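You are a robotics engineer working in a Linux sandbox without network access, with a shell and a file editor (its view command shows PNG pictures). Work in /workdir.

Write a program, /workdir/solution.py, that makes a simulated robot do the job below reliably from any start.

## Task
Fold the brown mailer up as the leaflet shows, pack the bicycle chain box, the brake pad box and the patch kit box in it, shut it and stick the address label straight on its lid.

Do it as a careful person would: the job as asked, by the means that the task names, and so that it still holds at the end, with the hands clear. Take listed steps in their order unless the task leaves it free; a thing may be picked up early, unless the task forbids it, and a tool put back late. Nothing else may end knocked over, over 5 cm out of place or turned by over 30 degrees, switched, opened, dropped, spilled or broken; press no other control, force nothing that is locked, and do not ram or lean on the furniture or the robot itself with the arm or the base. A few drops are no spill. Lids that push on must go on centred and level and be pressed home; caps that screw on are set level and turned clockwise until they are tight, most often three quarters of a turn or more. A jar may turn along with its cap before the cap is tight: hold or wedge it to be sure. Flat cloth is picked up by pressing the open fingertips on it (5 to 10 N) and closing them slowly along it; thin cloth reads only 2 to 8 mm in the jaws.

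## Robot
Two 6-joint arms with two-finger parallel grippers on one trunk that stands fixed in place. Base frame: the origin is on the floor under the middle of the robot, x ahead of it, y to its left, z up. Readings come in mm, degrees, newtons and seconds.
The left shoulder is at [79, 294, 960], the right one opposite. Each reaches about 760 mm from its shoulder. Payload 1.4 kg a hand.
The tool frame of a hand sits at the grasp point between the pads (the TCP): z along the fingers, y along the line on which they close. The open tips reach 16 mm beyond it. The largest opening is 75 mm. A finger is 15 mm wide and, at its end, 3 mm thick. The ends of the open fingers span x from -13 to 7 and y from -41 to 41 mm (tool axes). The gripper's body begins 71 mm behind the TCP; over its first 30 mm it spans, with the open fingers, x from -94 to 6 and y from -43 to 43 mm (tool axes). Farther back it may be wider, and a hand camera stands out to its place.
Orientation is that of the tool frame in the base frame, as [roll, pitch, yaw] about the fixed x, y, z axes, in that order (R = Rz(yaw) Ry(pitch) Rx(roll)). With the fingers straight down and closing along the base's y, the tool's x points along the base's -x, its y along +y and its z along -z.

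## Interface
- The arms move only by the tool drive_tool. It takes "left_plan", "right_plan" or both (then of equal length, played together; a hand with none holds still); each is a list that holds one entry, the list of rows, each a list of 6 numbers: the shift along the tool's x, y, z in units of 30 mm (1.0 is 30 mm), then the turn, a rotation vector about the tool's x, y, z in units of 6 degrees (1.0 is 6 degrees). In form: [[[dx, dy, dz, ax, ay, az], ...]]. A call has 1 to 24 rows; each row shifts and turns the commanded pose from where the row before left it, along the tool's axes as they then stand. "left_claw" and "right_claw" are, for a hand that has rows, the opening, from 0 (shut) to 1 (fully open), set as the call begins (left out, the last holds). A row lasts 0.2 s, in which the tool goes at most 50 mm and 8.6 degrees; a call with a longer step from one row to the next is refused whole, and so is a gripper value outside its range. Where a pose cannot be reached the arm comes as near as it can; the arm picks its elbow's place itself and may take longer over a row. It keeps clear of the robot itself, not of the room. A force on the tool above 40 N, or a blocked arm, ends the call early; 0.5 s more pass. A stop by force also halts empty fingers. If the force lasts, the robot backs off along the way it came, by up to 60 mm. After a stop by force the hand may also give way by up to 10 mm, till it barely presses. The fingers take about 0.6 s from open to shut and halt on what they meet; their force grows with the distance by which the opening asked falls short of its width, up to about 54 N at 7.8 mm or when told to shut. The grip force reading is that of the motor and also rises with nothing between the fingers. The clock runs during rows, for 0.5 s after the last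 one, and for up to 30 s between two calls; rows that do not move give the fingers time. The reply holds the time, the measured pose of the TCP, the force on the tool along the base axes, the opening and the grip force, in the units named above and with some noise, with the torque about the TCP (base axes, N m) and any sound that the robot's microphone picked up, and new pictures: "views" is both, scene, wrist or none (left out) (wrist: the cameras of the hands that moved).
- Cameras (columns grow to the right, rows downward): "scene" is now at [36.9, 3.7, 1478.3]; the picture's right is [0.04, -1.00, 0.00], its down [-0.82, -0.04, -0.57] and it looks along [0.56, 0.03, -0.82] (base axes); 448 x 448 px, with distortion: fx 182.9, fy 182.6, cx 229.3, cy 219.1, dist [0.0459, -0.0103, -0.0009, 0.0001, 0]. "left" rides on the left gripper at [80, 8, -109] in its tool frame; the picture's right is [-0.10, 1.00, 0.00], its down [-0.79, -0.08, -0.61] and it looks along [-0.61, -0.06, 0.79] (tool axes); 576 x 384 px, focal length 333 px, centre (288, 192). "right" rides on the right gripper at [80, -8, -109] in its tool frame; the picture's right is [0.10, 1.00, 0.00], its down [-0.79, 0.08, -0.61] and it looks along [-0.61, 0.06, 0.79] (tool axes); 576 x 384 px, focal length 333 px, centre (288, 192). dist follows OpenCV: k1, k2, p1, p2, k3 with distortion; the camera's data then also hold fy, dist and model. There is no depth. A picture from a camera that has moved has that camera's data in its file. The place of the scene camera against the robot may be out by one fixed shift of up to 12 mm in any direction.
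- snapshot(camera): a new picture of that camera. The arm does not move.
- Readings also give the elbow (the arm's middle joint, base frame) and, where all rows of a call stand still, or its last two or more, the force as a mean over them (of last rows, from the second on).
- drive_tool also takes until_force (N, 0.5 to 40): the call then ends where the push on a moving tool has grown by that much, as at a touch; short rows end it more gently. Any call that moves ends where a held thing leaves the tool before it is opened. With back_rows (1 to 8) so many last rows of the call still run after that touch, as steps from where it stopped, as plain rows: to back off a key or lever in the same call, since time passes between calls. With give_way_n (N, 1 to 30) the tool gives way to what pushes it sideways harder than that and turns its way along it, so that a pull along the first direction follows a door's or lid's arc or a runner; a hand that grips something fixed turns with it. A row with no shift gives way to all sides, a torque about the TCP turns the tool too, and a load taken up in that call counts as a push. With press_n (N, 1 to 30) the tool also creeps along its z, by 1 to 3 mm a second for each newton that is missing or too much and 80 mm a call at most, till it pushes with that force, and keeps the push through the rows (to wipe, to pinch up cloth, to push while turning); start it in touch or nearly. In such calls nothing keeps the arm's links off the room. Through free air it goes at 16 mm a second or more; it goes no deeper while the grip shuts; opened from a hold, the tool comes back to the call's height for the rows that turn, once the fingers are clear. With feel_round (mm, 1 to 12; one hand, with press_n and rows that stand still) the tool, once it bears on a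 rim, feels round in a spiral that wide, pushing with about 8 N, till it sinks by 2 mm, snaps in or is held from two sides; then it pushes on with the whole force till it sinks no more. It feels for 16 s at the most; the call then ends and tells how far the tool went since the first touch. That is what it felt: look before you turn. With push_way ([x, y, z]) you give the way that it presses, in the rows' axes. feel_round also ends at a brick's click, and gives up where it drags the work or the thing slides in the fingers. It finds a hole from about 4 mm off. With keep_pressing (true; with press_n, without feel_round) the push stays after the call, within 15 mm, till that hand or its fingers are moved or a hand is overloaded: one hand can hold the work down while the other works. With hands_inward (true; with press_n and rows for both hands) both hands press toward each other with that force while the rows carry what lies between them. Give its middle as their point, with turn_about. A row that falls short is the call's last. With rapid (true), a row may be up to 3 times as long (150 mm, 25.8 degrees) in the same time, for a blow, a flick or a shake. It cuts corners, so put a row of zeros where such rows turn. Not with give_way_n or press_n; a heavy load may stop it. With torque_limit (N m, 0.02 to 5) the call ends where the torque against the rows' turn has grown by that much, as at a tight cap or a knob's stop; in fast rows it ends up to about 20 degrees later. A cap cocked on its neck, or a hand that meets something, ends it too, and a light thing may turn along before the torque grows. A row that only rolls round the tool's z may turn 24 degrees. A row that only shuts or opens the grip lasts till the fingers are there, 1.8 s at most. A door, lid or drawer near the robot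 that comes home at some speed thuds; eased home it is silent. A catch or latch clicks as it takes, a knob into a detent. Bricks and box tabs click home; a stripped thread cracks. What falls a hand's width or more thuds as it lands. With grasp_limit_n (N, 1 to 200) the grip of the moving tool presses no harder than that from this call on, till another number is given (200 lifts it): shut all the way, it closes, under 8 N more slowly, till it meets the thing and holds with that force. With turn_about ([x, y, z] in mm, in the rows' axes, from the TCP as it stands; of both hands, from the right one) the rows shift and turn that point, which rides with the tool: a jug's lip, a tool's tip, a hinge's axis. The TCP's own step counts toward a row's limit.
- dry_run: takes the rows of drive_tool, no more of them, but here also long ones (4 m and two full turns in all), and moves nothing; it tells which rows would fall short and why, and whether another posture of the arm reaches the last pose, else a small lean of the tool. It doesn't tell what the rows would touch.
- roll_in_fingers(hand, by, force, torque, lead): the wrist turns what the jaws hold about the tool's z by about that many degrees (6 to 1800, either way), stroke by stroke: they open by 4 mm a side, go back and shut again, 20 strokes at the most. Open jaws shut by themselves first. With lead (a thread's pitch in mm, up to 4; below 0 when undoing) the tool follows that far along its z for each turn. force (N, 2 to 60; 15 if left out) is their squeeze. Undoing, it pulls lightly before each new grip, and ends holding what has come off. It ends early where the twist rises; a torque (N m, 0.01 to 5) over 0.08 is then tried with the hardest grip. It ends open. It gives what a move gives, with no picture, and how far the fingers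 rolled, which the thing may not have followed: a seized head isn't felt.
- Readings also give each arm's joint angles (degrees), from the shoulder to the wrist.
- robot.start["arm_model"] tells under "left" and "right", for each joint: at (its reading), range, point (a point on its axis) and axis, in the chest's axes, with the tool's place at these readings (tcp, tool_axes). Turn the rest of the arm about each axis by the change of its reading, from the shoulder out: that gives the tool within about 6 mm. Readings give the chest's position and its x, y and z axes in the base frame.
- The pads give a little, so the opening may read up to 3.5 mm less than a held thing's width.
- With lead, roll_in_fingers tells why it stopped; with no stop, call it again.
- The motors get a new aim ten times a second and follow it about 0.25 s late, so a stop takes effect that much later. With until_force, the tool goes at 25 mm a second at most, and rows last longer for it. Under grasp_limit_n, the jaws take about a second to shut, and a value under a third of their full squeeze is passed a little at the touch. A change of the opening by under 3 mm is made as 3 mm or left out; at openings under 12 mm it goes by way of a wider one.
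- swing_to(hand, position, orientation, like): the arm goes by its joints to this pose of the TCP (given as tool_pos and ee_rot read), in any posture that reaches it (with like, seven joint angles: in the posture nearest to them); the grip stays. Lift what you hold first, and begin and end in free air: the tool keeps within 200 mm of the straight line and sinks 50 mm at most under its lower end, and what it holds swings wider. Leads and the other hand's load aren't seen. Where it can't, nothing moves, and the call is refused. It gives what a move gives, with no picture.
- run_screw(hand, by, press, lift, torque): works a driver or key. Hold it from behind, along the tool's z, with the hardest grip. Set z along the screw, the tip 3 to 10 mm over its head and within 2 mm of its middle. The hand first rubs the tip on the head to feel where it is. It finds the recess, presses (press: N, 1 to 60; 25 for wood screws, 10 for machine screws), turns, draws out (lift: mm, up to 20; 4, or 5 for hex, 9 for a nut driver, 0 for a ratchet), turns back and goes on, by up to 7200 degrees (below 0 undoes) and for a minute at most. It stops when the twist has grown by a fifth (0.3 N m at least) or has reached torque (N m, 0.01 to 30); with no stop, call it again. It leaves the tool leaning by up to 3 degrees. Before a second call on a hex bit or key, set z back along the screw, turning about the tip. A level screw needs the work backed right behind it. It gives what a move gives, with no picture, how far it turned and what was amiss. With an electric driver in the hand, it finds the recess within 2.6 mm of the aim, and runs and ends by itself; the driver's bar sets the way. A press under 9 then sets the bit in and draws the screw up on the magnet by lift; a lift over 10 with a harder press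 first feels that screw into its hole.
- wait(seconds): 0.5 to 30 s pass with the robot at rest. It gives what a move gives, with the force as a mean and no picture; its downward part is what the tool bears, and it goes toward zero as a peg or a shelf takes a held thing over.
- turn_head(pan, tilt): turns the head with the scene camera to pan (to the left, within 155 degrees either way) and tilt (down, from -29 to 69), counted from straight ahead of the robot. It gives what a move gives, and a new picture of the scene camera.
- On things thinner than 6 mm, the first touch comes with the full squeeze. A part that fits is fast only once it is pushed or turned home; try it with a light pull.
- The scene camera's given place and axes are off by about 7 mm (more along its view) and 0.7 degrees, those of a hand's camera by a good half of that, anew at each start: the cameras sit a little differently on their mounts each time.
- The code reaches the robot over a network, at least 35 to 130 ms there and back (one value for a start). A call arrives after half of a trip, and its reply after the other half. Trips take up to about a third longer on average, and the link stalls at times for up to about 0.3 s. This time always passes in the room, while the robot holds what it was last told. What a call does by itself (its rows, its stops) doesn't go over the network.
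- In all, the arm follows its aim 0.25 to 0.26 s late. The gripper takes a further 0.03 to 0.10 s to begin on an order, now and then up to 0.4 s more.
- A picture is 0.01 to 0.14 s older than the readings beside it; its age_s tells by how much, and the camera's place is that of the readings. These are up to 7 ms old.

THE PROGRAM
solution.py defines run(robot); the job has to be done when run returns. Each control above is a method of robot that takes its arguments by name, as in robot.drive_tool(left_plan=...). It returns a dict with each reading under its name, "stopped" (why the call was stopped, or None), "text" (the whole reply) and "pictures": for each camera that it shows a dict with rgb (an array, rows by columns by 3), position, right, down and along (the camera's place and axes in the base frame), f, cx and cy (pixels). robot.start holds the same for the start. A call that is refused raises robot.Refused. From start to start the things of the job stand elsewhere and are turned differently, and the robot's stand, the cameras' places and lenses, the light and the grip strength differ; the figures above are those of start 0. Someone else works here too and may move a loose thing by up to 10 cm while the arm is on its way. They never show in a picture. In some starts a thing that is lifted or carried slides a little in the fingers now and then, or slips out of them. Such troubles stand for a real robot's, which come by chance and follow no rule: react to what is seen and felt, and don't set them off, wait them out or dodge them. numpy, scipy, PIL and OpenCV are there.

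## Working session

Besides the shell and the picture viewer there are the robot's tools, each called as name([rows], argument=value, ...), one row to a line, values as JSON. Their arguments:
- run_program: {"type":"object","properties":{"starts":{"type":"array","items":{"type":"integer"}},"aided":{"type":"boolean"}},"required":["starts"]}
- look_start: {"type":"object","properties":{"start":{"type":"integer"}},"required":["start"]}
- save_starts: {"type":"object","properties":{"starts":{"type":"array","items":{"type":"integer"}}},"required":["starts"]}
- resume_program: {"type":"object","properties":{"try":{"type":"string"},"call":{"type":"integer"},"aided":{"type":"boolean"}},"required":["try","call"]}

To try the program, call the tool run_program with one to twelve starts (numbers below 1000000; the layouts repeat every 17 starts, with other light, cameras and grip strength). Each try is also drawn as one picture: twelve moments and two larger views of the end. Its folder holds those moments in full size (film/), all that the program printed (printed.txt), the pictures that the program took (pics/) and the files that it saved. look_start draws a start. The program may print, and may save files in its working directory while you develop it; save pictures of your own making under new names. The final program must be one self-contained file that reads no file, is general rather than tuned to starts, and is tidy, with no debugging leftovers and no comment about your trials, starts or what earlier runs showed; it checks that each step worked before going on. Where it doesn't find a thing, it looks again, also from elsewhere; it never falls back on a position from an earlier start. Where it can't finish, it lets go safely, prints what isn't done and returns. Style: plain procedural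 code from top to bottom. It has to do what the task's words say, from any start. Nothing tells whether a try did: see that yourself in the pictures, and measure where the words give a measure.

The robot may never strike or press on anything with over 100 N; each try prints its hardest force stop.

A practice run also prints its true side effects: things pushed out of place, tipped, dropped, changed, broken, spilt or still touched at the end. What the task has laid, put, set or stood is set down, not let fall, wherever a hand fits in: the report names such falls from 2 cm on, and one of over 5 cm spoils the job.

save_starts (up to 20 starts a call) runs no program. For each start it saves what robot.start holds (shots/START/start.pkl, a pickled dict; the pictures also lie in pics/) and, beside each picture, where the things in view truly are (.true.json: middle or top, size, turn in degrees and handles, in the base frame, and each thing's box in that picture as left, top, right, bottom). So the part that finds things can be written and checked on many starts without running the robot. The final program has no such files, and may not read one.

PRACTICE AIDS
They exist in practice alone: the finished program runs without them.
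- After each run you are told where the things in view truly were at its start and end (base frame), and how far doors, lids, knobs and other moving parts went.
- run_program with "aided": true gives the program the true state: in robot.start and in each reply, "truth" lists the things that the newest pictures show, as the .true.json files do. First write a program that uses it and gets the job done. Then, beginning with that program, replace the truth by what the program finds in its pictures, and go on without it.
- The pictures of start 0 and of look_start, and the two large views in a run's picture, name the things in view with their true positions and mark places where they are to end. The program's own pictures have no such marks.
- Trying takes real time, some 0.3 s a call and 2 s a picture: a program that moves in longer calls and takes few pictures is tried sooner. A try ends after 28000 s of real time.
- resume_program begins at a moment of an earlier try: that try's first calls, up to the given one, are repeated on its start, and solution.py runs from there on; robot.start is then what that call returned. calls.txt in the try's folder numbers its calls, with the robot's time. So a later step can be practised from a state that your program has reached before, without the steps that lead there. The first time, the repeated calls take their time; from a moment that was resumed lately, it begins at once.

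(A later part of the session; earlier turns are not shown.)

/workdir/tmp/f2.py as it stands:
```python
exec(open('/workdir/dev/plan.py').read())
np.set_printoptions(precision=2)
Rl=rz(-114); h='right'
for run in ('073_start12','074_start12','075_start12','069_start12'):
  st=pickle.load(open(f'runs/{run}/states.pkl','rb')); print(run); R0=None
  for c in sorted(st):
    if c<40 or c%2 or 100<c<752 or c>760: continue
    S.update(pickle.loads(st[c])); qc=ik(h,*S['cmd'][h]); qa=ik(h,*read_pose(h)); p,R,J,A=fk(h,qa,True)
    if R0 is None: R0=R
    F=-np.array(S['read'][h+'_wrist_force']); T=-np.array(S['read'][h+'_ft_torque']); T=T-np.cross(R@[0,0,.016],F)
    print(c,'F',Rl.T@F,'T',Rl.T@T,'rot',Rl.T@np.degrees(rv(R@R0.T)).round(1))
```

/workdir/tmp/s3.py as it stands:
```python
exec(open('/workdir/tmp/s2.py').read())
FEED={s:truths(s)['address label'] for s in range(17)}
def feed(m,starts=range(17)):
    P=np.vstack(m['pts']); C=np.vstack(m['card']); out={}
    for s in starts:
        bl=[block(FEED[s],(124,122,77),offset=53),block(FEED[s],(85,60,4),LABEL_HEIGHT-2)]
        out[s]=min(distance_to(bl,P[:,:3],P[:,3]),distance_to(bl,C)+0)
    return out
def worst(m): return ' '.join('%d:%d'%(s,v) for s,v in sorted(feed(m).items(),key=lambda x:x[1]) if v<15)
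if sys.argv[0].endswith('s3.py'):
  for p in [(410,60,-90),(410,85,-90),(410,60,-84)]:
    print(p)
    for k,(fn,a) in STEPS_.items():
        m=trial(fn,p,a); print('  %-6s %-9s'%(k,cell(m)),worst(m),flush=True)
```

```bash
cd /workdir; cat final/g_boxes.py final/h_lid.py final/i_label.py final/j_main.py; cat dev/hooks.py; cat outs.sh; cat dev/off.py
```

```text
#: The three boxes. Each has a place in the mailer, the hand's lean there, and the leans along the box with which it may be taken for that
STOWAGE = {'bicycle chain box': ((0, 12, 18), (90, 12, 15), (12, 6, 18)), 'brake pad box': ((-27, 4, 32), (0, 0, 40), (40, 44)), 'patch kit box': ((27, 4, 32), (0, 0, 40), (40, 44))}
ANY_LEAN = (0, 10, 20, 30, 40)
def footprint(name, place): return block(place, BOXES[name][1])[1]+rectangle(BOXES[name][1], 5)[0]@rot_z(place[2]).T
def grasp_for(hand, name, place, leans, blocks):
    """The roomiest pose with the jaws across a box, and its lean; None if there is none."""
    width = BOXES[name][1][1]+24; best = (3, None)
    for lean in leans:
        for yaw in (place[2], place[2]+180):
            pose = with_tip(np.array([place[0], place[1], TABLE+9]), rot_z(yaw)@rot_y(-lean)@DOWN); room = min(reach(hand, pose), reach(hand, moved(pose, 50*Z)), 10)
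            if room > best[0]: room = min(room, distance_to(blocks, *beads(hand, moved(pose, 6*Z), width))-3)-lean/100
            if room > best[0]: best = (room, (pose, lean))
    return best[1]
def holds(hand, name): return abs(width_of(hand)-BOXES[name][1][1]+1.5) < 4
def pick(hand, name, pose):
    length, width, height = BOXES[name][1]
    travel(hand, moved(pose, 45*Z), width+24); go(hand, moved(pose, 25*Z)); settle(hand, moved(pose, 25*Z))
    go(hand, moved(pose, sag(hand)), step=10, rest=1); grip(hand, 0, 6, grasp_limit_n=14); LOG('picked', name, width_of(hand), pose_of(hand)[0]-pose[0])
    require(holds(hand, name), 'the '+name+' is not between the fingers')
    outline = footprint(name, S['things'].pop(name)); S['load'][hand] = (np.vstack([outline-Z*height/2, outline+Z*height/2])-pose[0])@pose[1]; S['carried'][hand] = name
    go(hand, moved(pose, 35*Z), step=12)
def open_hand(hand, claw):
    relax(hand); grip(hand, claw, 3); S['load'][hand] = np.zeros((0, 3)); S['carried'].pop(hand, None)
def set_down(hand, name, place, pose):
    travel(hand, moved(pose, 35*Z)); require(holds(hand, name), 'the '+name+' slipped out')
    go(hand, moved(pose, 18*Z)); settle(hand, moved(pose, 18*Z)); go(hand, moved(pose, sag(hand)*[1, 1, .5]-2*Z), step=8, rest=1)
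    open_hand(hand, BOXES[name][1][1]+24); keep_thing(name, place); go(hand, moved(pose, 50*Z))
def pull(hand, name):
    """Draws a box that is too far to grasp toward the shoulder with a fingertip on its top."""
    place = S['things'][name]; toward = unit([80-place[0], 300*SIDE[hand]-place[1], 0]); top = np.array([*place[:2], TABLE+BOXES[name][1][2]])
    options = [with_tip(top, rot_z(atan(-toward[1], -toward[0]))@rot_y(-lean)@DOWN, TIP_EDGE) for lean in (28, 36, 44, 52)]; pose = max(options, key=lambda pose: min(6, reach(hand, moved(pose, 30*Z))))
    room = fixed_blocks()[4:]+box_blocks(name)+mailer_blocks(); ways = [length*rot_z(aside)@toward for length in (90, 60, 35) for aside in (0, 25, -25, 50, -50)]
    shift = max(ways, key=lambda shift: min(12, distance_to(room, footprint(name, place+shift)-Z*8))); end = moved(pose, shift)
    travel(hand, moved(pose, 30*Z), 0); go(hand, moved(pose, 12*Z)); settle(hand, moved(pose, 12*Z))
    go(hand, pose, pushing(hand, pose, -6*Z), *[pushing(hand, moved(pose, shift*share), 3.5*unit(shift)-6*Z) for share in (.1, 1)], pushing(hand, end, -6*Z), end, moved(end, 50*Z), step=8)
    keep_thing(name, place+shift)
def free_place(hand, name, lean, keep_out):
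    """A free place to set a box down with this lean: if possible one from which it can be taken for packing."""
    front, right, left = S['table']; blocks = surroundings(name); now = S['things'][name]
    places = [np.array([x, y*SIDE[hand], yaw]) for x in np.arange(front+50, 680, 20) for y in np.arange(100, 520, 20) for yaw in (0, 30, -30, 60, -60, 90) if right+55 < y*SIDE[hand] < left-55]
    places.sort(key=lambda place: norm((place-now)[:2])+.5*abs(place[2]))
    def free(place):
        outline = footprint(name, place)
        return outline[:, 0].min() > front+8 and distance_to([block(place, BOXES[name][1])], keep_out) > 20 and distance_to(blocks[1:], outline-8*Z) > 22
    for leans in (STOWAGE[name][2], (lean,)):
        for place in filter(free, places):
            grasp = grasp_for(hand, name, place, (lean,), blocks)
            if grasp and grasp_for(hand, name, place, leans, fixed_blocks()+box_blocks(name)+S['open mailer']): return place, grasp[0]
    return None
def shift_box(hand, name, keep_out):
    """Moves a box to a better place, or at least nearer."""
    for leans in (ANY_LEAN[:2], ANY_LEAN[2:3], ANY_LEAN[3:]):
        grasp = grasp_for(hand, name, S['things'][name], leans, surroundings(name)); goal = grasp and free_place(hand, name, grasp[1], keep_out)
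        if goal:
            LOG('shift', name, S['things'][name], grasp[1], goal[0]); pick(hand, name, grasp[0]); set_down(hand, name, *goal)
            return
    LOG('pull', name, S['things'][name]); pull(hand, name)
def work_area():
    """Points on the parts of the table that the mailer and the fingertips pass over from now on."""
    stages = S['stages']; flat = blank(); lying = EDGE_POINT[abs(EDGE_POINT[:, 1]) < 110]
    places = [S['place'], stages['flat'], stages['stood'], stages['over'], stages['work']] if flat else [S['place'], stages['work']]
    fingers = grid(np.arange(-300, 301, 20.), np.arange(-90, 51, 20.), 0).reshape(-1, 3); patches = [(stages['work'], fingers)]+[(stages['flat'], grid([-180, -160, -140], [80, 100, 120], 0).reshape(-1, 3))]*flat
    for a, b in zip(places, places[1:]):
        change = np.array([*(b-a)[:2], wrap(b[2]-a[2])])
        patches += [(a+change*share, (EDGE_POINT if b is stages['flat'] else lying)[::3]) for share in np.linspace(0, 1, 2+int(abs(change[2])/10+norm(change[:2])/40))]
    return np.vstack([[*place[:2], TABLE+9]+points@rot_z(place[2]).T for place, points in patches])
def in_the_way(): return [name for name in BOXES if name in S['things'] and distance_to([block(S['things'][name], BOXES[name][1])], work_area()) < 2]
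def clear_away(name):
    hand = nearer_hand(S['things'][name]); look_at(hand, name)
    if name in in_the_way(): shift_box(hand, name, work_area())
    park(hand)
def stowed(hand, name):
    """Looks into the mailer: does the box lie at its place there?"""
    point = np.array(STOWAGE[name][0]); base = TABLE+CARD+20*(point[2] > 25); middle = spot('right', point)
    travel(hand, viewpoint(hand, middle, 10, 0, 0, 300), 0)
    place, share = spot_box(view_of(shoot(hand)), *BOXES[name], base, table_grid(base+15, middle)); LOG('stowed', name, place, share); park(hand)
    if share < .3: return False
    corners = (footprint(name, place)-spot('right', 0*Z))@axes_for('right'); LOG('extent', corners.min(0)[:2], corners.max(0)[:2])
    return bool((abs(corners[:, :2]) < [82, 54]).all())
def stow(hand, name):
    point, lean, _ = STOWAGE[name]; R = leaning(hand, *lean); back = 10 if point[2] < 25 else 6
    def above(forward, z): return put(hand, (-SIDE[hand]*point[0], point[1]+forward, z), R)
    travel(hand, above(-45, 105)); go(hand, above(-back, 82)); settle(hand, above(-back, 82)); offset = sag(hand)
    require(holds(hand, name), 'the '+name+' slipped out'); sight(hand)
    go(hand, moved(above(-back/2, (point[2]+82)/2), offset*[1, 1, .5]), moved(above(0, point[2]), offset*[1, 1, .3]), step=8, rest=1); LOG('@down', hand)
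    open_hand(hand, BOXES[name][1][1]+7); go(hand, backed(aim_of(hand), 25), above(-back-10, 100), step=12)
def pack(name):
    if name not in S['things']: find_things([name])
    hand = nearer_hand(S['things'][name]); place = look_at(hand, name); grasp = grasp_for(hand, name, place, STOWAGE[name][2], surroundings(name))
    if grasp is None:
        shift_box(hand, name, [spot(hand, 0*Z)]); park(hand)
        return
    pick(hand, name, grasp[0]); stow(hand, name)
    if stowed(hand, name): S['packed'].append(name)
    look()
#: The lid: its wings, its tuck flap, and shutting it. Leans are counted from upright toward the front
WING_LEANS = [(0, 0, 55, 9), (60, 0, 55, 7), (100, -20, 52, 15), (135, -32, 45, 32), (165, -40, 32, 48)]
SHUTTING = ((38, 64, 9, 38), (43, 80, 13, 37), (48, 95, 18, 36), (53, 107, 24, 34), (57, 114, 28, 33), (62, 113, 30, 31), (67, 108, 30, 27))
def leant(a): return np.array([0, -sin(a), cos(a)])
def lid_lean(): return S['angles']['back']+S['angles']['lid']-90
def lid_crease(): return CREASES['back']+54.8*rising('back', S['angles']['back'])
def hold_wall(hand):
    """Pinches a side wall and bears down on it."""
    def at(z): return put(hand, (85, 4-z/2, z), side_hand(hand, 0, 42))
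    travel(hand, at(85), 34); sight(hand); go(hand, at(70)); settle(hand, at(70)); go(hand, at(38), step=10, rest=1); grip(hand, 0, 5, grasp_limit_n=30)
    require(3 < width_of(hand) < 14, 'the side wall is not between the fingers')
    go(hand, pushing(hand, pose_of(hand), -14*Z), step=8, rest=1); LOG('@wall', hand)
def leave_wall(hand):
    relax(hand); grip(hand, 30, 3); withdraw(hand, 60); park(hand)
def fold_wing(hand):
    def behind(a):
        lean = lid_lean(); inward = leant(lean+90); outside = sin(a)*X-cos(a)*inward; R = lean_from(WING_LEANS, hand, a)
        return put(hand, lid_crease()+77*X+43.7*leant(lean)+36*(cos(a)*X+sin(a)*inward)+(4*cos(a)-.8)*inward+1.5*outside, R, nose(hand, R, -outside))
    hold_wall(OTHER[hand]); first = min(S['angles'][hand+' wing']-30, 30)
    travel(hand, backed(behind(first), 50), 0); sight(hand); go(hand, behind(first), step=12); settle(hand, behind(first))
    for a in np.arange(160, first+20, -15)[::-1]:
        track(hand, behind(a), step=6, limit=10); arrive(hand, behind(a), 4, 2, limit=10)
    arrive(hand, behind(160), 2); LOG('@wing', hand); pause(2)
    ease(hand, *[behind(a) for a in (135, 110, 85)], step=10); go(hand, behind(65), backed(behind(65), 55))
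    expect({hand+' wing': 92}); park(hand); leave_wall(OTHER[hand]); look()
def bend_tuck():
    """Pinches the tuck flap near its crease and bends it forward."""
    hand = 'right'; most = 86; rest = S['angles']['tuck']
    def pinching(a):
        along = leant(lid_lean()+a)
        return put(hand, lid_crease()+28*X+95*leant(lid_lean())+9*along, facing(hand, -along-X, X))
    hold_wall('left'); travel(hand, backed(pinching(rest), 70), 50); sight(hand); settle(hand, backed(pinching(rest), 70))
    go(hand, pinching(rest), step=12); settle(hand, pinching(rest)); grip(hand, 0, 5, grasp_limit_n=25)
    track(hand, *[pinching(a) for a in np.linspace(rest, most, 8)[1:]], twist=6, limit=6); arrive(hand, pinching(most), 2, 2, limit=6); LOG('@tuck', hand); pause(2)
    ease(hand, pinching(most-15), pinching(.56*most), twist=6, rest=1); relax(hand); grip(hand, 30, 3); withdraw(hand, 65)
    expect({'tuck': 48}); park(hand); leave_wall('left'); look()
def hold_top(hand):
    """Presses on the top of a side wall, clear of the closing lid."""
    R = side_hand(hand, 24, 20); tip = finger(hand, R, 2.6, X)+6*X
    def above(z): return put(hand, (85, -8, z), R, tip)
    travel(hand, above(80), 0); sight(hand); go(hand, above(64), rest=1); settle(hand, above(63))
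    go(hand, pushing(hand, moved(above(58), sag(hand)*[1, 1, 0]), -3*Z, tip), step=3, rest=2)
    go(hand, pushing(hand, pose_of(hand), -18*Z, tip), step=6, rest=2); S['held'][hand] = moved(above(60), way(hand, 2*X)); LOG('@on top', hand, tip)
def behind_lid(hand, lean, below, slant, width):
    """The rear fingertip on the lid, this far below the tuck's crease. Returns the pose and the opening."""
    R = facing(hand, -cos(38)*leant(slant)-sin(38)*X, X); point = lid_crease()+12*X+(95-below)*leant(lean)+3.2*leant(lean-90)
    return put(hand, point, R, finger(hand, R, width, leant(slant-90))+5*X), width
def astride(hand, lean, tuck, below, along):
    """The same with the front fingertip on the tuck flap, which it bends to the angle tuck."""
    span = along*leant(lean+tuck)+3.2*leant(lean+tuck-90)+below*leant(lean)-3.2*leant(lean-90)
    return behind_lid(hand, lean, below, atan(-span[2], -span[1]), norm(span)-3.4)
def shut_lid():
    """Lowers the lid with one finger while the other steers the tuck flap in behind the front wall."""
    hand = 'right'; first = lid_lean()-8; hold_top('left'); pose, width = behind_lid(hand, first, 12, -10, 75)
    travel(hand, moved(pose, way(hand, (35, 0, 42))), 75); sight(hand); pose, width = behind_lid(hand, first, 12, -10, 75); go(hand, pose, step=12); settle(hand, pose)
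    stages = [behind_lid(hand, lean, 11-lean/10, -12-lean/5, 75) for lean in (2, 12, 22, 32) if lean > first]+[behind_lid(hand, 34, 8, -18, 46)]
    stages += [astride(hand, *stage) for stage in SHUTTING]+[behind_lid(hand, lean, below, 16, 71) for lean, below in ((72, 28), (80, 24), (88, 22))]
    for goal, opening in stages:
        count = int(abs(opening-width)/9)+1
        for share in np.arange(1, count+1)/count: track(hand, between(pose, goal, share), claw=width+(opening-width)*share, step=7, limit=9)
        arrive(hand, goal, 2.5, 2, limit=9); pose, width = goal, opening; LOG('@shut', hand)
    go(hand, pushing(hand, behind_lid(hand, 90, 22, 16, 71)[0], -7*Z), step=5, rest=4); go(hand, pose, moved(pose, 10*Z), step=4, rest=2); go(hand, moved(pose, 70*Z), step=8)
    expect({'lid': 90, 'tuck': 90}); park(hand); release('left'); park('left'); look()
#: The label
def at_label(place, height, pitch, ahead=0.):
    """The jaws above and below the near edge of a label that lies at this place, the fingers pitched down."""
    flat = rot_z(place[2]); fingers = flat@[0, cos(pitch), -sin(pitch)]; R = np.array([flat[:, 0], cross(fingers, flat[:, 0]), fingers]).T
    return with_tip(np.array([place[0], place[1], height])+(ahead-17)*flat[:, 1], R)
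def take_label():
    """Pinches the label where it juts from its dispenser and rocks it until it comes off."""
    hand = 'right'; place = look_at(hand, 'label'); blocks = fixed_blocks()[:4]+mailer_blocks()
    def room(pitch): return min(min(reach(hand, pose), distance_to(blocks, *beads(hand, pose, 34))/2) for pose in (at_label(place, LABEL_HEIGHT, pitch, ahead) for ahead in (0, -35)))
    pitch = max((28, 34, 40, 46, 52), key=lambda pitch: min(room(pitch), 6)); ready = at_label(place, LABEL_HEIGHT, pitch, -35); pose = at_label(place, LABEL_HEIGHT, pitch); LOG('pitch', pitch, room(pitch))
    travel(hand, moved(ready, 25*Z), 36); go(hand, ready); settle(hand, ready); LOG('@ready', hand); go(hand, moved(pose, sag(hand)), step=10, rest=1); settle(hand, pose)
    grip(hand, 0, 6, grasp_limit_n=20); tip = tip_of(hand); R = pose_of(hand)[1]; axis = unit(cross(Z, R[:, 0]))
    for a in (10, -10, 14, -14, 18, -18, 22, -22):
        rolled = turn(axis*a)@R; go(hand, pushing(hand, with_tip(tip, rolled), 3*Z), step=5, twist=4, rest=2, claw=0, grasp_limit_n=200)
        short = turn_of(rolled@pose_of(hand)[1].T)@axis*np.sign(a); LOG('rock', a, short)
        if short < 2: break
    go(hand, with_tip(tip+25*Z, R), with_tip(tip+60*Z, R), step=10)
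def stick_label():
    hand = 'right'; take_label()
    def laying(hang, pitch, back=0.): return at_label([*spot(hand, (20, 1.5, 0))[:2], S['place'][2]], TABLE+56+46*sin(hang), pitch, 47-46*cos(hang)-back)
    travel(hand, moved(laying(31, 25), 40*Z)); go(hand, moved(laying(31, 25), 10*Z)); settle(hand, moved(laying(31, 25), 10*Z)); offset = sag(hand)*[1, 1, .6]
    travel('left', viewpoint('left', spot(hand, (20, 0, 70)), 75, 15, 0, 290), 0); LOG('@held', 'left'); LOG('@held', hand)
    for hang, pitch in ((31, 25), (24, 24), (16, 23), (9, 22), (5, 22)): go(hand, moved(laying(hang, pitch), offset), step=4, rest=1)
    press('left', np.array([-5, 16, 56]), leaning('left', 0, 12, 0), 12); relax(hand); grip(hand, 8, 3)
    track(hand, *[laying(8, 22, back) for back in (8, 16, 26, 40)], step=4, rest=1, limit=6); go(hand, moved(aim_of(hand), 50*Z)); park(hand); release('left'); park('left'); look(); S['labelled'] = True
#: The job
def choose_stages():
    """Chooses the places at which the mailer is worked on, within both arms' reach and clear of the dispenser."""
    def roomiest(places, points): return max(np.array(places), key=lambda place: min(18, distance_to(fixed_blocks()[4:], [*place[:2], TABLE]+points@rot_z(place[2]).T)))
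    S['stages'] = {'flat': roomiest([(372, y, -92.5) for y in (42, 50, 58)], EDGE_POINT), 'stood': np.array([385, 50, -67.]), 'over': np.array([412, 70, -68.]), 'work': roomiest([(410, y, -91.) for y in (76, 86, 96)], np.array([[335, 30, 60]]))}
    S['open mailer'] = [block(S['stages']['work'], (186, 108, 58)), block(S['stages']['work'], (250, 10, 200), offset=52)]
def next_step():
    """The first thing that is still to do, as its description, a function and its arguments; None when all is done."""
    angles = S['angles']; unlocked = [hand for hand in HANDS[::-1] if not locked(hand)]
    for name in in_the_way() if unlocked else []: return 'moving the '+name+' aside', clear_away, name
    if len(unlocked) == 2:
        if blank(): return 'raising the front and back walls', raise_walls
        if angles['back'] < 68: return 'folding the back wall', fold_back
        if angles['front'] < 70: return 'folding the front wall', fold_front
    for hand in unlocked:
        if open_ears(hand): return 'folding the '+hand+' ears', fold_ears, hand
    for hand in unlocked: return 'folding the '+hand+' side wall', fold_side, hand
    for hand in HANDS:
        if hand not in S['seated']: return 'seating the '+hand+' side wall', seat_side, hand
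    for name in BOXES:
        if name not in S['packed']: return 'packing the '+name, pack, name
    if angles['lid'] < 80:
        for hand in HANDS[::-1]:
            if angles[hand+' wing'] < 80: return 'folding the '+hand+' wing', fold_wing, hand
        if angles['tuck'] < 35: return 'bending the tuck flap', bend_tuck
        return 'shutting the lid', shut_lid
    if not S['labelled']: return 'sticking the label on', stick_label
def let_go():
    """Frees both hands from whatever they touch and moves them out of the way."""
    for hand in HANDS:
        if norm(pose_of(hand)[0]-PARK[hand][0]) > 30 and tip_of(hand)[2] < TABLE+200:
            open_hand(hand, min(75, width_of(hand)+14)); away = backed(aim_of(hand), 50)
            if reach(hand, away) > 0: go(hand, away, step=12)
    S['held'].clear(); park(*HANDS)
def prepare(robot):
    begin(robot); park(*HANDS); S['read'] = robot.turn_head(pan=0, tilt=58)
    find_mailer(); calibrate(); find_things([*BOXES, 'label']); look_at('right', 'label'); park('right'); choose_stages()
def work(last=None):
    tries = {}
    while step := next_step():
        what, action, *arguments = step; tries[what] = tries.get(what, 0)+1; LOG('STEP', what)
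        if last and what.startswith(last): return
        require(tries[what] <= D.get('tries', 5), what+' did not succeed')
        try: action(*arguments)
        except (RuntimeError, S['robot'].Refused) as trouble:
            print('Trouble while '+what+':', trouble); LOG('TROUBLE', trouble); let_go(); look()
def run(robot):
    prepare(robot); work()
import pickle, traceback, time, sys
np.set_printoptions(precision=1, suppress=True, linewidth=250)
D = dict(out=None, known={}, truth={}, calls=0, states={}, shots=[], base=0)
KEY = {'front': 'fw', 'back': 'bw', 'lid': 'l', 'tuck': 'tf'}
for _h in HANDS: KEY.update({_h+' '+n: _h[0]+k for n, k in (('front ear', 'fe'), ('back ear', 'be'), ('wing', 'lw'), ('outer', 'ow'), ('top', 'wt'), ('inner', 'iw'))})
def fmt(v):
    if isinstance(v, (float, np.floating)): return '%.2f' % v if abs(v) < 1 else '%.1f' % v
    if isinstance(v, list): return '['+' '.join(map(fmt, v))+']'
    return ' '.join(str(v).split())
def true_place(name='brown mailer'):
    t = D['truth'].get(name); return None if t is None else np.array([*t['centre'][:2], t['yaw']])
def true_angles(): return ' '.join('%s=%d' % (k, round(D['known'][k])) for k in KEY.values() if abs(D['known'].get(k, 0)) > 3)
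def LOG(tag, *a):
    extra = ''
    if tag == 'route' and a[2] > 5 or tag in ('mount', 'things'): return
    if tag == 'errors': a = (a[0], a[1][:6], a[2][:6])
    if tag == 'route': a = (a[0], [int(i) for i in a[1]], a[2])
    if tag in ('look', 'sight', 'found') and D['known']:
        off = {k: S['angles'][n]-D['known'][k] for n, k in KEY.items() if k in D['fresh']}; e = S['place']-true_place(); e[2] = wrap(e[2])
        extra = 'at %s err %s %s' % (S['place'].round(), e, ' '.join('%s%+d' % (k, v) for k, v in off.items() if abs(v) > 4))+(' | '+true_angles() if tag == 'look' else '')
        if S['angles']['floor'] > 1: extra += ' tilt %.0f' % S['angles']['floor']
    elif tag == 'look' : extra = 'at %s ' % S['place'].round()+' '.join('%s=%d' % (k, S['angles'][n]) for n, k in KEY.items() if abs(S['angles'][n]) > 3)
    if tag == 'look at' and D['known'] and a[1] is not None:
        t = true_place('address label' if a[0] == 'label' else a[0])
        if t is not None: e = a[1]-t; e[2] = wrap(e[2], 180); extra = 'err %s' % e
    if tag.startswith('@'):
        hand = a[0]; a = (hand[0], got(hand, *[x for x in a[1:2] if isinstance(x, np.ndarray)]).round(), (-np.array(S['read'][hand+'_wrist_force'])@axes_for(hand)).round(), 'w%.0f' % width_of(hand))+tuple(x for x in a[1:] if not isinstance(x, np.ndarray))
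        if D['known'] and not tag.startswith('@@'):
            old = dict(D['known']); S['robot'].snapshot(camera=hand); t = D['truth']['brown mailer']
            extra = ' '.join('%s=%d' % (k, round(v)) for k, v in D['known'].items() if abs(v-old.get(k, 0)) > 1.5)+' B%s t%d' % ((true_place()-S['place']+D.get('gauge', 0)).round().astype(int), t['tilt'])
    if tag == 'look' and D['known']: D['gauge'] = S['place']-true_place()
    print(D['base']+D['calls'], tag, *map(fmt, a), extra, file=D['out'], flush=True)
class Recorder:
    def __init__(s, robot): s.r = robot; s.start = robot.start; s.Refused = robot.Refused
    def __getattr__(s, n):
        def g(**k):
            D['states'][D['base']+D['calls']] = keep = pickle.dumps({k: v for k, v in S.items() if k != 'robot'})
            r = getattr(s.r, n)(**k); D['calls'] += 1; T = r.get('truth')
            if n == 'snapshot':
                if T:
                    now = {''.join(w[0] for w in t['name'].split()[2:]): t['now'] for t in T if 'now' in t and t['name'].startswith('brown')}
                    D['fresh'] = set(now) | (D['fresh'] if D.get('last', -9) > D['calls']-6 else set()); D['last'] = D['calls']; D['known'].update(now); D['truth'].update({t['name']: t for t in T})
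                pic = dict(r['pictures'][k['camera']]); pic['rgb'] = cv2.imencode('.webp', pic['rgb'], [cv2.IMWRITE_WEBP_QUALITY, 101])[1]
                D['shots'].append(dict(call=D['base']+D['calls'], camera=k['camera'], pic=pic, known=dict(D['known']), truth=T, by=[f.name for f in traceback.extract_stack()[-5:-1]]))
            else:
                for l in r['text'].split('\n'):
                    if any(w in l for w in ('short', 'click', 'thud', 'topped', 'sound')): print(D['base']+D['calls'], '!!', l[-90:], file=D['out'], flush=True)
            return r
        return g
def again(robot, run, call):
    S.update(pickle.loads(pickle.load(open('/workdir/runs/%s/states.pkl' % run, 'rb'))[call])); S['robot'] = robot; D['base'] = call
    if 'time' in robot.start: S['read'] = robot.start
job = globals().get('run')
def run(robot):
    D['out'] = open('out.txt', 'w'); t0 = time.time(); c0 = time.process_time()
    try: globals().get('main', job)(Recorder(robot))
    except Exception: print('CRASH', [(f.name, f.lineno) for f in traceback.extract_tb(sys.exc_info()[2])[-5:]], repr(sys.exc_info()[1])[:200], file=D['out'])
    finally:
        D['states'][D['base']+D['calls']] = pickle.dumps({k: v for k, v in S.items() if k != 'robot'})
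        print('END calls', D['calls'], 'sim', S['read']['time'], 'real %d cpu %d' % (time.time()-t0, time.process_time()-c0), file=D['out'], flush=True)
        pickle.dump(D['states'], open('states.pkl', 'wb')); pickle.dump(D['shots'], open('shots.pkl', 'wb'))
# sh outs.sh RUNPREFIX [grep -v pattern]
for d in /workdir/runs/$1*; do echo "== $(basename $d)"; grep -Ev "${2:-^$}" $d/out.txt | tail -${N:-200} | sed -E 's/\. / /g; s/\.\]/]/g; s/ +/ /g; s/\[ /[/g' | cut -c1-${W:-190}; done
import glob,sys
for f in sorted(glob.glob('/workdir/final/[a-z]_*.py'))+['/workdir/dev/hooks.py']: exec(compile(open(f).read(),f,'exec'))
D['out']=sys.stdout
def load(run):
    d=glob.glob('/workdir/runs/%s'%run)[0]; D['St']=pickle.load(open(d+'/states.pkl','rb')); D['Sh']=pickle.load(open(d+'/shots.pkl','rb')); return D['Sh']
def state(call): S.update(pickle.loads(D['St'][call]))
def shot(s,keep=False):
    st=pickle.loads(D['St'][s['call']-1])
    if not keep: S.update(st)
    old=S['read']; S['read']=st['read']; r=dict(s['pic'],rgb=cv2.imdecode(s['pic']['rgb'],1),camera=s['camera'],arms={h:(read_pose(h),width_of(h)) for h in HANDS}); S['read']=old; return r
def draw(view,place=None,ang=None,mask=True):
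    im=view['rgb'][...,::-1].copy()
    if mask: im[view['free']==0]=im[view['free']==0]//4*3+np.uint8([50,0,0])
    if place is not None:
        _,_,px,n,ends=visible_edges(view,panel_poses(place,ang))
        for p,e in zip(px,ends): cv2.circle(im,tuple(np.rint(p*16).astype(int)),14,(0,255,0) if e else (0,0,255),-1,cv2.LINE_AA,4)
    return im[::-1,::-1] if 'dist' not in view else cv2.resize(im[110:302,80:368],None,fx=2,fy=2)
def sheet(ims,cols=3,scale=.7):
    ims=list(ims); ims+=[0*ims[0]]*(-len(ims)%cols); cv2.imwrite('/workdir/tmp/a.png',cv2.resize(np.vstack([np.hstack(ims[i:i+cols]) for i in range(0,len(ims),cols)]),None,fx=scale,fy=scale,interpolation=cv2.INTER_AREA))
```

```bash
cd /workdir; sh outs.sh 082 ; ls runs | tail -8; cat dev/f2.py; ls runs/082_start1
```

```text
== 082_start0
4 found [495 -1 -63.9] [348 -448 502] 0.96 at [495 -1 -64] err [6 8 0.1] 
49 errors 15 [0.4 -0.4 0.6 -0.4 2.8 -1.5] [-0.4 0.1 0.7 1.3 -1.5 -0.8] 
64 look at label [524.3 -267.2 74.8] 0.86 err [-0.7 1.8 0.8]
65 STEP raising the front and back walls 
68 sight left 0.88 85 at [488 -4 -64] err [-1.5 5.3 0.1] 
80 look 0.83 at [369 38 -85] err [-1.1 5.3 -0.4] lfe+5 | 
83 sight left 0.92 88 at [368 38 -86] err [-2.4 5.2 -0.5] 
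93 look 0.92 at [374 41 -91] err [-1 4.6 0.7] lfe+8 rbe-5 | 
95 sight left 0.89 91 at [374 40 -91] err [-1 4.1 0.6] lfe+8
98 sight right 0.78 31 at [373 41 -92] err [-2.5 4.9 0.5] lfe+8
108 @tipped r [60 -44 100] [-4 6 -3] w50 fw=6 bw=45 B[19 -3 3] t45
114 look 0.74 at [378 36 -90] err [-3.8 4.1 -0.6] fw+4 bw-15 tf-14 rfe+4 rbe-16 rlw-13 | fw=6 bw=20 tilt 16
116 sight right 0.73 51 at [378 36 -90] err [-3.8 4.5 -0.8] fw+9 bw-18 tf-14 rbe-16 rlw-13 tilt 16
132 @stood r [55 84 124] [1 1 -2] w2 bw=102 l=3 B[58 1 0] t105
142 @bent r [53 -44 28] [0 -0 -2] w2 85.4 fw=84 bw=50 l=1 B[8 4 -2] t0
154 look 0.84 at [391 49 -67] err [-1.4 2.7 -0 ] lwt+7 rwt+4 | fw=47 bw=50
154 STEP folding the back wall 
156 sight left 0.88 173 at [391 49 -67] err [-1.4 2.8 0.2] llw-6 lwt+7 rwt+4
166 @bent l [91 5 30] [-2 4 -12] w3 152.6 lbe=-19 bw=141 llw=-6 l=2 B[-10 -13 -3] t4
178 look 0.93 at [415 77 -93] err [0.6 3.6 0.1] lwt+4 rbe+5 | fw=46 bw=82 lbe=-5 rbe=-5
178 STEP folding the front wall 
180 sight left 0.74 33 at [413 79 -93] err [-0.6 5.7 -0 ] lwt+4 rbe+5
183 sight right 0.65 63 at [413 79 -93] err [-0.6 5.7 -0 ] lwt+4 rbe+5
198 @front r [-47 -8 31] [-5 10 -9] w0 lfe=-25 rfe=-25 fw=148 B[8 -2 2] t0
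210 look 0.92 at [422 77 -91] err [1.2 4.4 0.4] lbe+5 lwt+7 rbe+6 rwt+8 | fw=87 bw=81 lfe=-12 lbe=-5 rfe=-12 rbe=-5
210 STEP folding the right ears 
END calls 210 sim 384.9 real 628 cpu 29
== 082_start1
4 found [369.2 -16.8 -98.8] [250 -516 434] 0.95 at [369 -17 -99] err [-0.8 -7.8 -0.8] 
49 errors 15 [0.3 0.1 0.8 -0.1 1.4 -0.8] [-0.6 -0.1 0.9 1.8 0.8 -0.7] 
54 look at label [412.7 -375.9 88.6] 0.93 err [-6.3 -8.9 -0.4]
55 STEP moving the bicycle chain box aside 
57 look at bicycle chain box [361.4 284.7 37.7] 0.66 err [-5.6 3.7 -1.3]
57 shift bicycle chain box [361.4 284.7 -142.3] 0 [540 320 0] 
64 picked bicycle chain box 44.4 [-0.1 1.3 -0.7] 
73 TROUBLE the left arm cannot reach there 
CRASH [('go', 351), ('rows_through', 347), ('reading_for', 321), ('joints_for', 312), ('require', 310)] RuntimeError('the left arm cannot reach there')
END calls 75 sim 108.6 real 129 cpu 11
== 082_start12
4 found [399.5 94.8 -73.8] [302 -412 538] 0.95 at [399 95 -74] err [-4.5 6.8 0.2] 
49 errors 15 [0.5 -0.7 0.7 -4.3 0.2 -3.2] [-0.3 0.6 0.1 0.7 1 0.5] 
53 look at label [616.2 -133.9 66.4] 0.86 err [1.2 -6.9 0.4]
54 STEP moving the patch kit box aside 
56 look at patch kit box [407.5 -233.3 26.3] 0.77 err [2.5 -5.3 -0.7]
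56 shift patch kit box [407.5 -233.3 -153.7] 0 [412 -280 0] 
61 picked patch kit box 37.4 [-1.4 0.2 -1.7] 
70 STEP raising the front and back walls 
73 sight left 0.86 83 at [409 87 -74] err [4.9 -1.4 -0 ] 
84 look 0.96 at [374 43 -90] err [4.7 -1.2 0.3] | 
86 sight left 0.91 92 at [374 42 -90] err [4.8 -2.1 0.2] 
89 sight right 0.84 32 at [373 43 -90] err [3.5 -1.5 0.2] 
99 @tipped r [65 -54 102] [-3 8 -3] w51 fw=6 bw=42 B[16 -3 2] t42
105 look 0.83 at [384 41 -88] err [9.9 0 -0.5] bw-17 tf-5 lwt+9 rfe+9 rbe-7 rlw-7 row-4 rwt+4 | fw=6 bw=18 tilt 10
105 TROUBLE the front edge did not stay up 
115 look 0.94 at [379 39 -88] err [5.3 -1.6 -0.3] bw-18 lfe+9 lbe-5 lwt+6 liw-5 rfe+7 rbe-5 riw+6 | bw=18 tilt 15
115 STEP raising the front and back walls 
118 sight left 0.84 83 at [377 40 -88] err [3.3 -1.4 -0.4] bw-17 lfe+8 lbe-4 lwt+6 liw-5 rfe+7 rbe-4 riw+6 tilt 17
128 look 0.93 at [372 41 -90] err [5 -1.9 -0.4] lbe-4 lwt+5 liw-7 rbe-8 row+4 rwt-13 riw+6 | bw=18
130 sight left 0.69 114 at [371 40 -91] err [4.4 -3 -0.7] lbe-4 lwt+5 liw-7 rbe-8 rwt-13 riw+7
133 sight right 0.41 29 at [371 40 -91] err [1.4 -3 -0.7] lbe-4 lwt+5 liw-7 rbe-8 rwt-13 riw+7
143 @tipped r [57 -41 103] [-3 7 -5] w50 fw=6 bw=49 B[20 -1 1] t49
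149 look 0.77 at [384 44 -90] err [10.9 2.9 -1 ] fw+6 bw-24 lbe-5 lwt+5 rfe+8 rbe-7 rwt-7 | fw=6 bw=22 tilt 14
151 sight right 0.61 54 at [384 44 -90] err [10.9 2.9 -1 ] fw+10 bw-24 lbe-5 lwt+5 rfe+8 rbe-7 rwt-7 tilt 14
165 @stood r [57 84 121] [-2 6 0] w2 fw=-5 bw=95 l=17 B[64 0 0] t111
174 @bent r [53 -48 27] [0 0 -3] w2 84.1 fw=77 bw=47 B[10 4 -1] t7
186 look 0.90 at [385 43 -67] err [5.5 -2.8 0.1] lwt+5 liw-6 | fw=42 bw=46 l=5
186 STEP folding the back wall 
188 sight left 0.83 137 at [385 43 -67] err [6.2 -2.6 0.3] lwt+5 liw-6
198 @bent l [91 6 29] [-2 1 -11] w4 152.0 lbe=-17 llw=-4 bw=141 B[-9 -11 -3] t0
210 look 0.94 at [413 77 -93] err [8.5 -2.3 -0.3] lbe+4 lwt+5 rbe+5 rwt-5 | fw=41 bw=82 l=4 lbe=-4 rbe=-4
210 STEP folding the front wall 
212 sight left 0.69 31 at [413 79 -93] err [7.6 -0.4 -0.4] lbe+4 lwt+5 liw-5 rbe+5 rwt-5
215 sight right 0.65 41 at [412 79 -93] err [6.7 -0.3 -0.4] lwt+6 liw-4 rbe+5 rwt-5
230 @front r [-47 -7 31] [-3 8 -11] w0 lfe=-27 fw=148 rfe=-27 B[2 -2 0] t0
242 look 0.94 at [415 77 -93] err [8.7 -2.4 -0.1] lbe+5 lwt+7 rwt-5 | fw=88 bw=82 l=4 lfe=-13 lbe=-4 rfe=-13 rbe=-4
242 STEP folding the right ears 
END calls 242 sim 448.3 real 736 cpu 32
079_start6
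080_start0
080_start1
080_start12
080_start6
082_start0
082_start1
082_start12
def main(robot):
    D['tries']=2; prepare(robot); work('folding the right ears')
calls.txt
film
film.png
out.txt
pics
printed.txt
shots.pkl
solution.py
states.pkl
```

```bash
cd /workdir; cat dev/dry.py | head -80; cat dry_all.sh; cat tmp/s5.py; grep -n "inverse(" final/*.py dev/scan.py dev/dry.py | cut -c1-140
```

```text
"""kinematic dry run over the layouts: python3 dev/dry.py 0,1,2 [first step] [last step]"""
exec(open('/workdir/dev/off.py').read()); import json
class Refused(Exception): pass
FOOT=[]
class Fake:
    Refused=Refused
    def __init__(s,st): s.start=st; s.seen={}; s.p={h:(np.array(st[h+'_tool_pos']),Rotation.from_euler('xyz',st[h+'_ee_rot'],degrees=True).as_matrix()) for h in HANDS}; s.w={h:75 for h in HANDS}; s.t=0; s.n=0
    def warn(s,kind,v,txt=''):
        names=[f.name for f in traceback.extract_stack()[3:] if f.name not in('go','drive','drive_tool','warn','check','<listcomp>','<lambda>','track','work','arrive','ease','settle','grip','relax')]
        k=(kind,'>'.join(names[-2:]))
        if k not in s.seen or v<s.seen[k][0]: s.seen[k]=(v,txt)
    def check(s,h):
        q=inverse(h,s.p[h]); m=np.minimum(q-JOINT_LOW,JOINT_HIGH-q)
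        if m.min()<2: s.warn('limit '+h[0],m.min(),'j%d'%(m.argmin()+1))
        if q[2]<19: s.warn('straight '+h[0],q[2]-14)
        B={k:beads(k,s.p[k],s.w[k]) for k in HANDS}; g=gap_between(B['left'],B['right'])
        if g<3: s.warn('gap',g)
        pts,rad=B[h]; fb=fixed_blocks(); nf=2*len(FINGER); fn=[f.name for f in traceback.extract_stack()]
        for nm,bl,i0,lim in (('table',fb[:1],nf,3),('room',fb[1:4],0,5),('feeder',fb[4:],nf if 'take_label' in fn else 0,12),('box',box_blocks(),nf if 'shift_box' in fn or 'pick' in fn else 0,3)):
            i1=len(pts)-len(S['load'][h]) if nm=='table' else len(pts)
            if bl and (d:=distance_to(bl,pts[i0:i1],rad[i0:i1]))<lim: s.warn(nm+' '+h[0],d)
        if 'travel' in fn and S['place'] is not None and (d:=distance_to(mailer_blocks(),pts,rad))<4: s.warn('mailer '+h[0],d)
        if 'label' in S['things'] and S['place'] is not None and not {'slide','shift_box','clear_away'}&set(fn) and (d:=distance_to(fb[4:],carried(panel_poses(S['place'],S['angles']),EDGE_PANEL,EDGE_POINT)))<8: s.warn('card-feeder',d)
        if not {'shift_box','pack','take_label'}&set(fn): FOOT.append((pts-rad[:,None]*Z)[pts[:,2]-rad<TABLE+28])
    def reply(s):
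        r=dict(time=s.t,stopped=None,text='')
        for h in HANDS:
            w=s.w[h]; fn=[f.name for f in traceback.extract_stack()]
            if w==0 and 'hold_wall' in fn: w=8
            if w==0 and ('pick' in fn and h==s.last or h in S['carried']): w=BOXES[S['carried'].get(h,D.get('name'))][1][1]-1
            r.update({h+'_tool_pos':s.p[h][0].tolist(),h+'_ee_rot':Rotation.from_matrix(s.p[h][1]).as_euler('xyz',degrees=True).tolist(),h+'_width':w,h+'_wrist_force':[0,0,0],h+'_joint angles':np.insert(inverse(h,s.p[h]),2,0).tolist()})
        s.n+=1; return r
    def drive_tool(s,**k):
        n=max(len(k[h+'_plan'][0]) for h in HANDS if h+'_plan' in k); s.t+=.2*n+.6
        for i in range(n):
            for h in HANDS:
                if h+'_plan' in k:
                    if h+'_claw' in k: s.w[h]=k[h+'_claw']*75
                    r=np.array(k[h+'_plan'][0][i]); p,R=s.p[h]; s.last=h
                    if norm(r[:3])*30>50 or norm(r[3:])*6>8.6: s.warn('row',0,str(r))
                    s.p[h]=(p+R@r[:3]*30,R@turn(r[3:]*6))
                    if (i%2==0 or i==n-1) and norm(r)>1e-6: s.check(h)
        return s.reply()
    def wait(s,seconds): s.t+=seconds; return s.reply()
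def truths(s):
    T={}
    for f in glob.glob(f'/workdir/shots/{s}/pics/*.true.json'):
        J=json.load(open(f)); J=J if isinstance(J,list) else J.get('things',J); T.update({t['name']:np.array([*t['centre'][:2],t['yaw']]) for t in J if 'centre' in t and 'yaw' in t})
    if s==2: T['brake pad box']=np.array([560,260,30.])
    return T
EDGES=[350,250,350,350,300,300,350,250,300,300,300,300,300,300,250,300,300]; RIGHTS=[-500,-510,-500,-350,-500,-360,-425,-510,-408,-350,-480,-420,-400,-350,-510,-545,-412]
def look(expected=None,hands=HANDS):
    expect(expected or {})
    for hand in hands: travel(hand,overlook(hand,50),0); park(hand)
def look_pose(hand,a): return viewpoint(hand, spot(hand, (0, 15, 40)), 50, 12, 0, 340)
def sight(hand): pass
real_pushing=pushing
def pushing(hand,pose,force,tip=TIP):
    r=reach(hand,real_pushing(hand,pose,force,tip))
    if r<0: S['robot'].warn('pushlimit '+hand[0],r)
    return pose
def print(*a,**k):
    if not str(a[0]).startswith('Trouble'): __builtins__['print'](*a,**k) if isinstance(__builtins__,dict) else __builtins__.print(*a,**k)
def look_at(hand,name): D['name']=name; return S['things'][name]
def stowed(hand,name): park(hand); return True
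def LOG(tag,*a):
    if tag=='TROUBLE': D['ev'].append('TROUBLE %s %s'%([(f.name,f.lineno) for f in traceback.extract_tb(a[0].__traceback__)[1:4]],a[0])); raise KeyError('stop')
    if tag=='route' and a[2]<6: D['ev'].append('route %s %s %s %d'%(traceback.extract_stack()[-4].name,a[0],[int(i) for i in a[1]],a[2]))
    if tag in('shift','pull','pitch'): D['ev'].append(tag+' '+' '.join(fmt(x.round() if isinstance(x,np.ndarray) else x)[:40].replace('bicycle ','').replace(' box','') for x in a))
def dry(s,first=None,last=None,stages=None):
    st=pickle.load(open(f'/workdir/shots/{s}/start.pkl','rb')); F=Fake(st); begin(F); T=truths(s); S['place']=T['brown mailer']; S['place'][2]=wrap(S['place'][2]+90)-90; D['ev']=[]; D['tries']=4
    S['table']=np.array([EDGES[s],RIGHTS[s],RIGHTS[s]+950.])
    for n in BOXES: keep_thing(n,T[n])
    keep_thing('label',T['address label']); choose_stages(); S['stages'].update(stages or {})
    try:
        park(*HANDS)
        if first: first(); F.seen={}
        work(last)
    except KeyError as e: pass
    except Exception as e: D['ev'].append('CRASH %s %r'%([(f.name,f.lineno) for f in traceback.extract_tb(sys.exc_info()[2])[-4:]],e))
cd /workdir; (python3 dev/dry.py 0,1,2,3,4,5,6,7,8 $1 > tmp/d1.txt &  python3 dev/dry.py 9,10,11,12,13,14,15,16 $1 > tmp/d2.txt; wait) ; cat tmp/d1.txt tmp/d2.txt | sed -E 's/\. / /g; s/\.\]/]/g; s/ +/ /g; s/ pad| kit//g; s/\[ /[/g' | grep -v '^ *$' | cut -c1-450
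exec(open('/workdir/tmp/s3.py').read())
c=np.array(eval(sys.argv[1]),float); P=[c]+[c+d*s for d in (14*X,14*Y,4*Z) for s in(-1,1)]; print([p.tolist() for p in P])
for k,(fn,a) in STEPS_.items():
    if len(sys.argv)>2 and k not in sys.argv[2].split(','): continue
    ms=[trial(fn,p,a) for p in P]; print('%-6s'%k,' '.join('%-7s'%cell(m) for m in ms),'|',brief(ms[0]),'|',worst(ms[0]),'|',min(min(feed(m).values()) for m in ms).round(),flush=True)
final/a_geometry.py:57:def inverse(hand, pose):
final/a_geometry.py:70:    q = inverse(hand, pose)
final/a_geometry.py:85:    parts = [(p+points@R.T, radius) for points, radius in parts]; q = inverse(hand, pose)
final/c_motion.py:10:    q = inverse(hand, pose); require(q is not None, 'the '+hand+' arm cannot reach there')
final/c_motion.py:16:    error = S['error'][hand] if error is None else error; q = inverse(hand, pose)
final/c_motion.py:127:    nodes = ends+[inverse(hand, via) for via in vias if reach(hand, via) > 2]; costs = np.zeros((len(nodes), len(nodes
dev/scan.py:6:        q=inverse(h,s.p[h]); m=np.minimum(q-JOINT_LOW,JOINT_HIGH-q); low('reach',min(m.min(),(q[2]-14)/2),h[0]+('j%d'%(m.argmi
dev/dry.py:13:        q=inverse(h,s.p[h]); m=np.minimum(q-JOINT_LOW,JOINT_HIGH-q)
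dev/dry.py:31:            r.update({h+'_tool_pos':s.p[h][0].tolist(),h+'_ee_rot':Rotation.from_matrix(s.p[h][1]).as_euler('xyz',degrees=True
```

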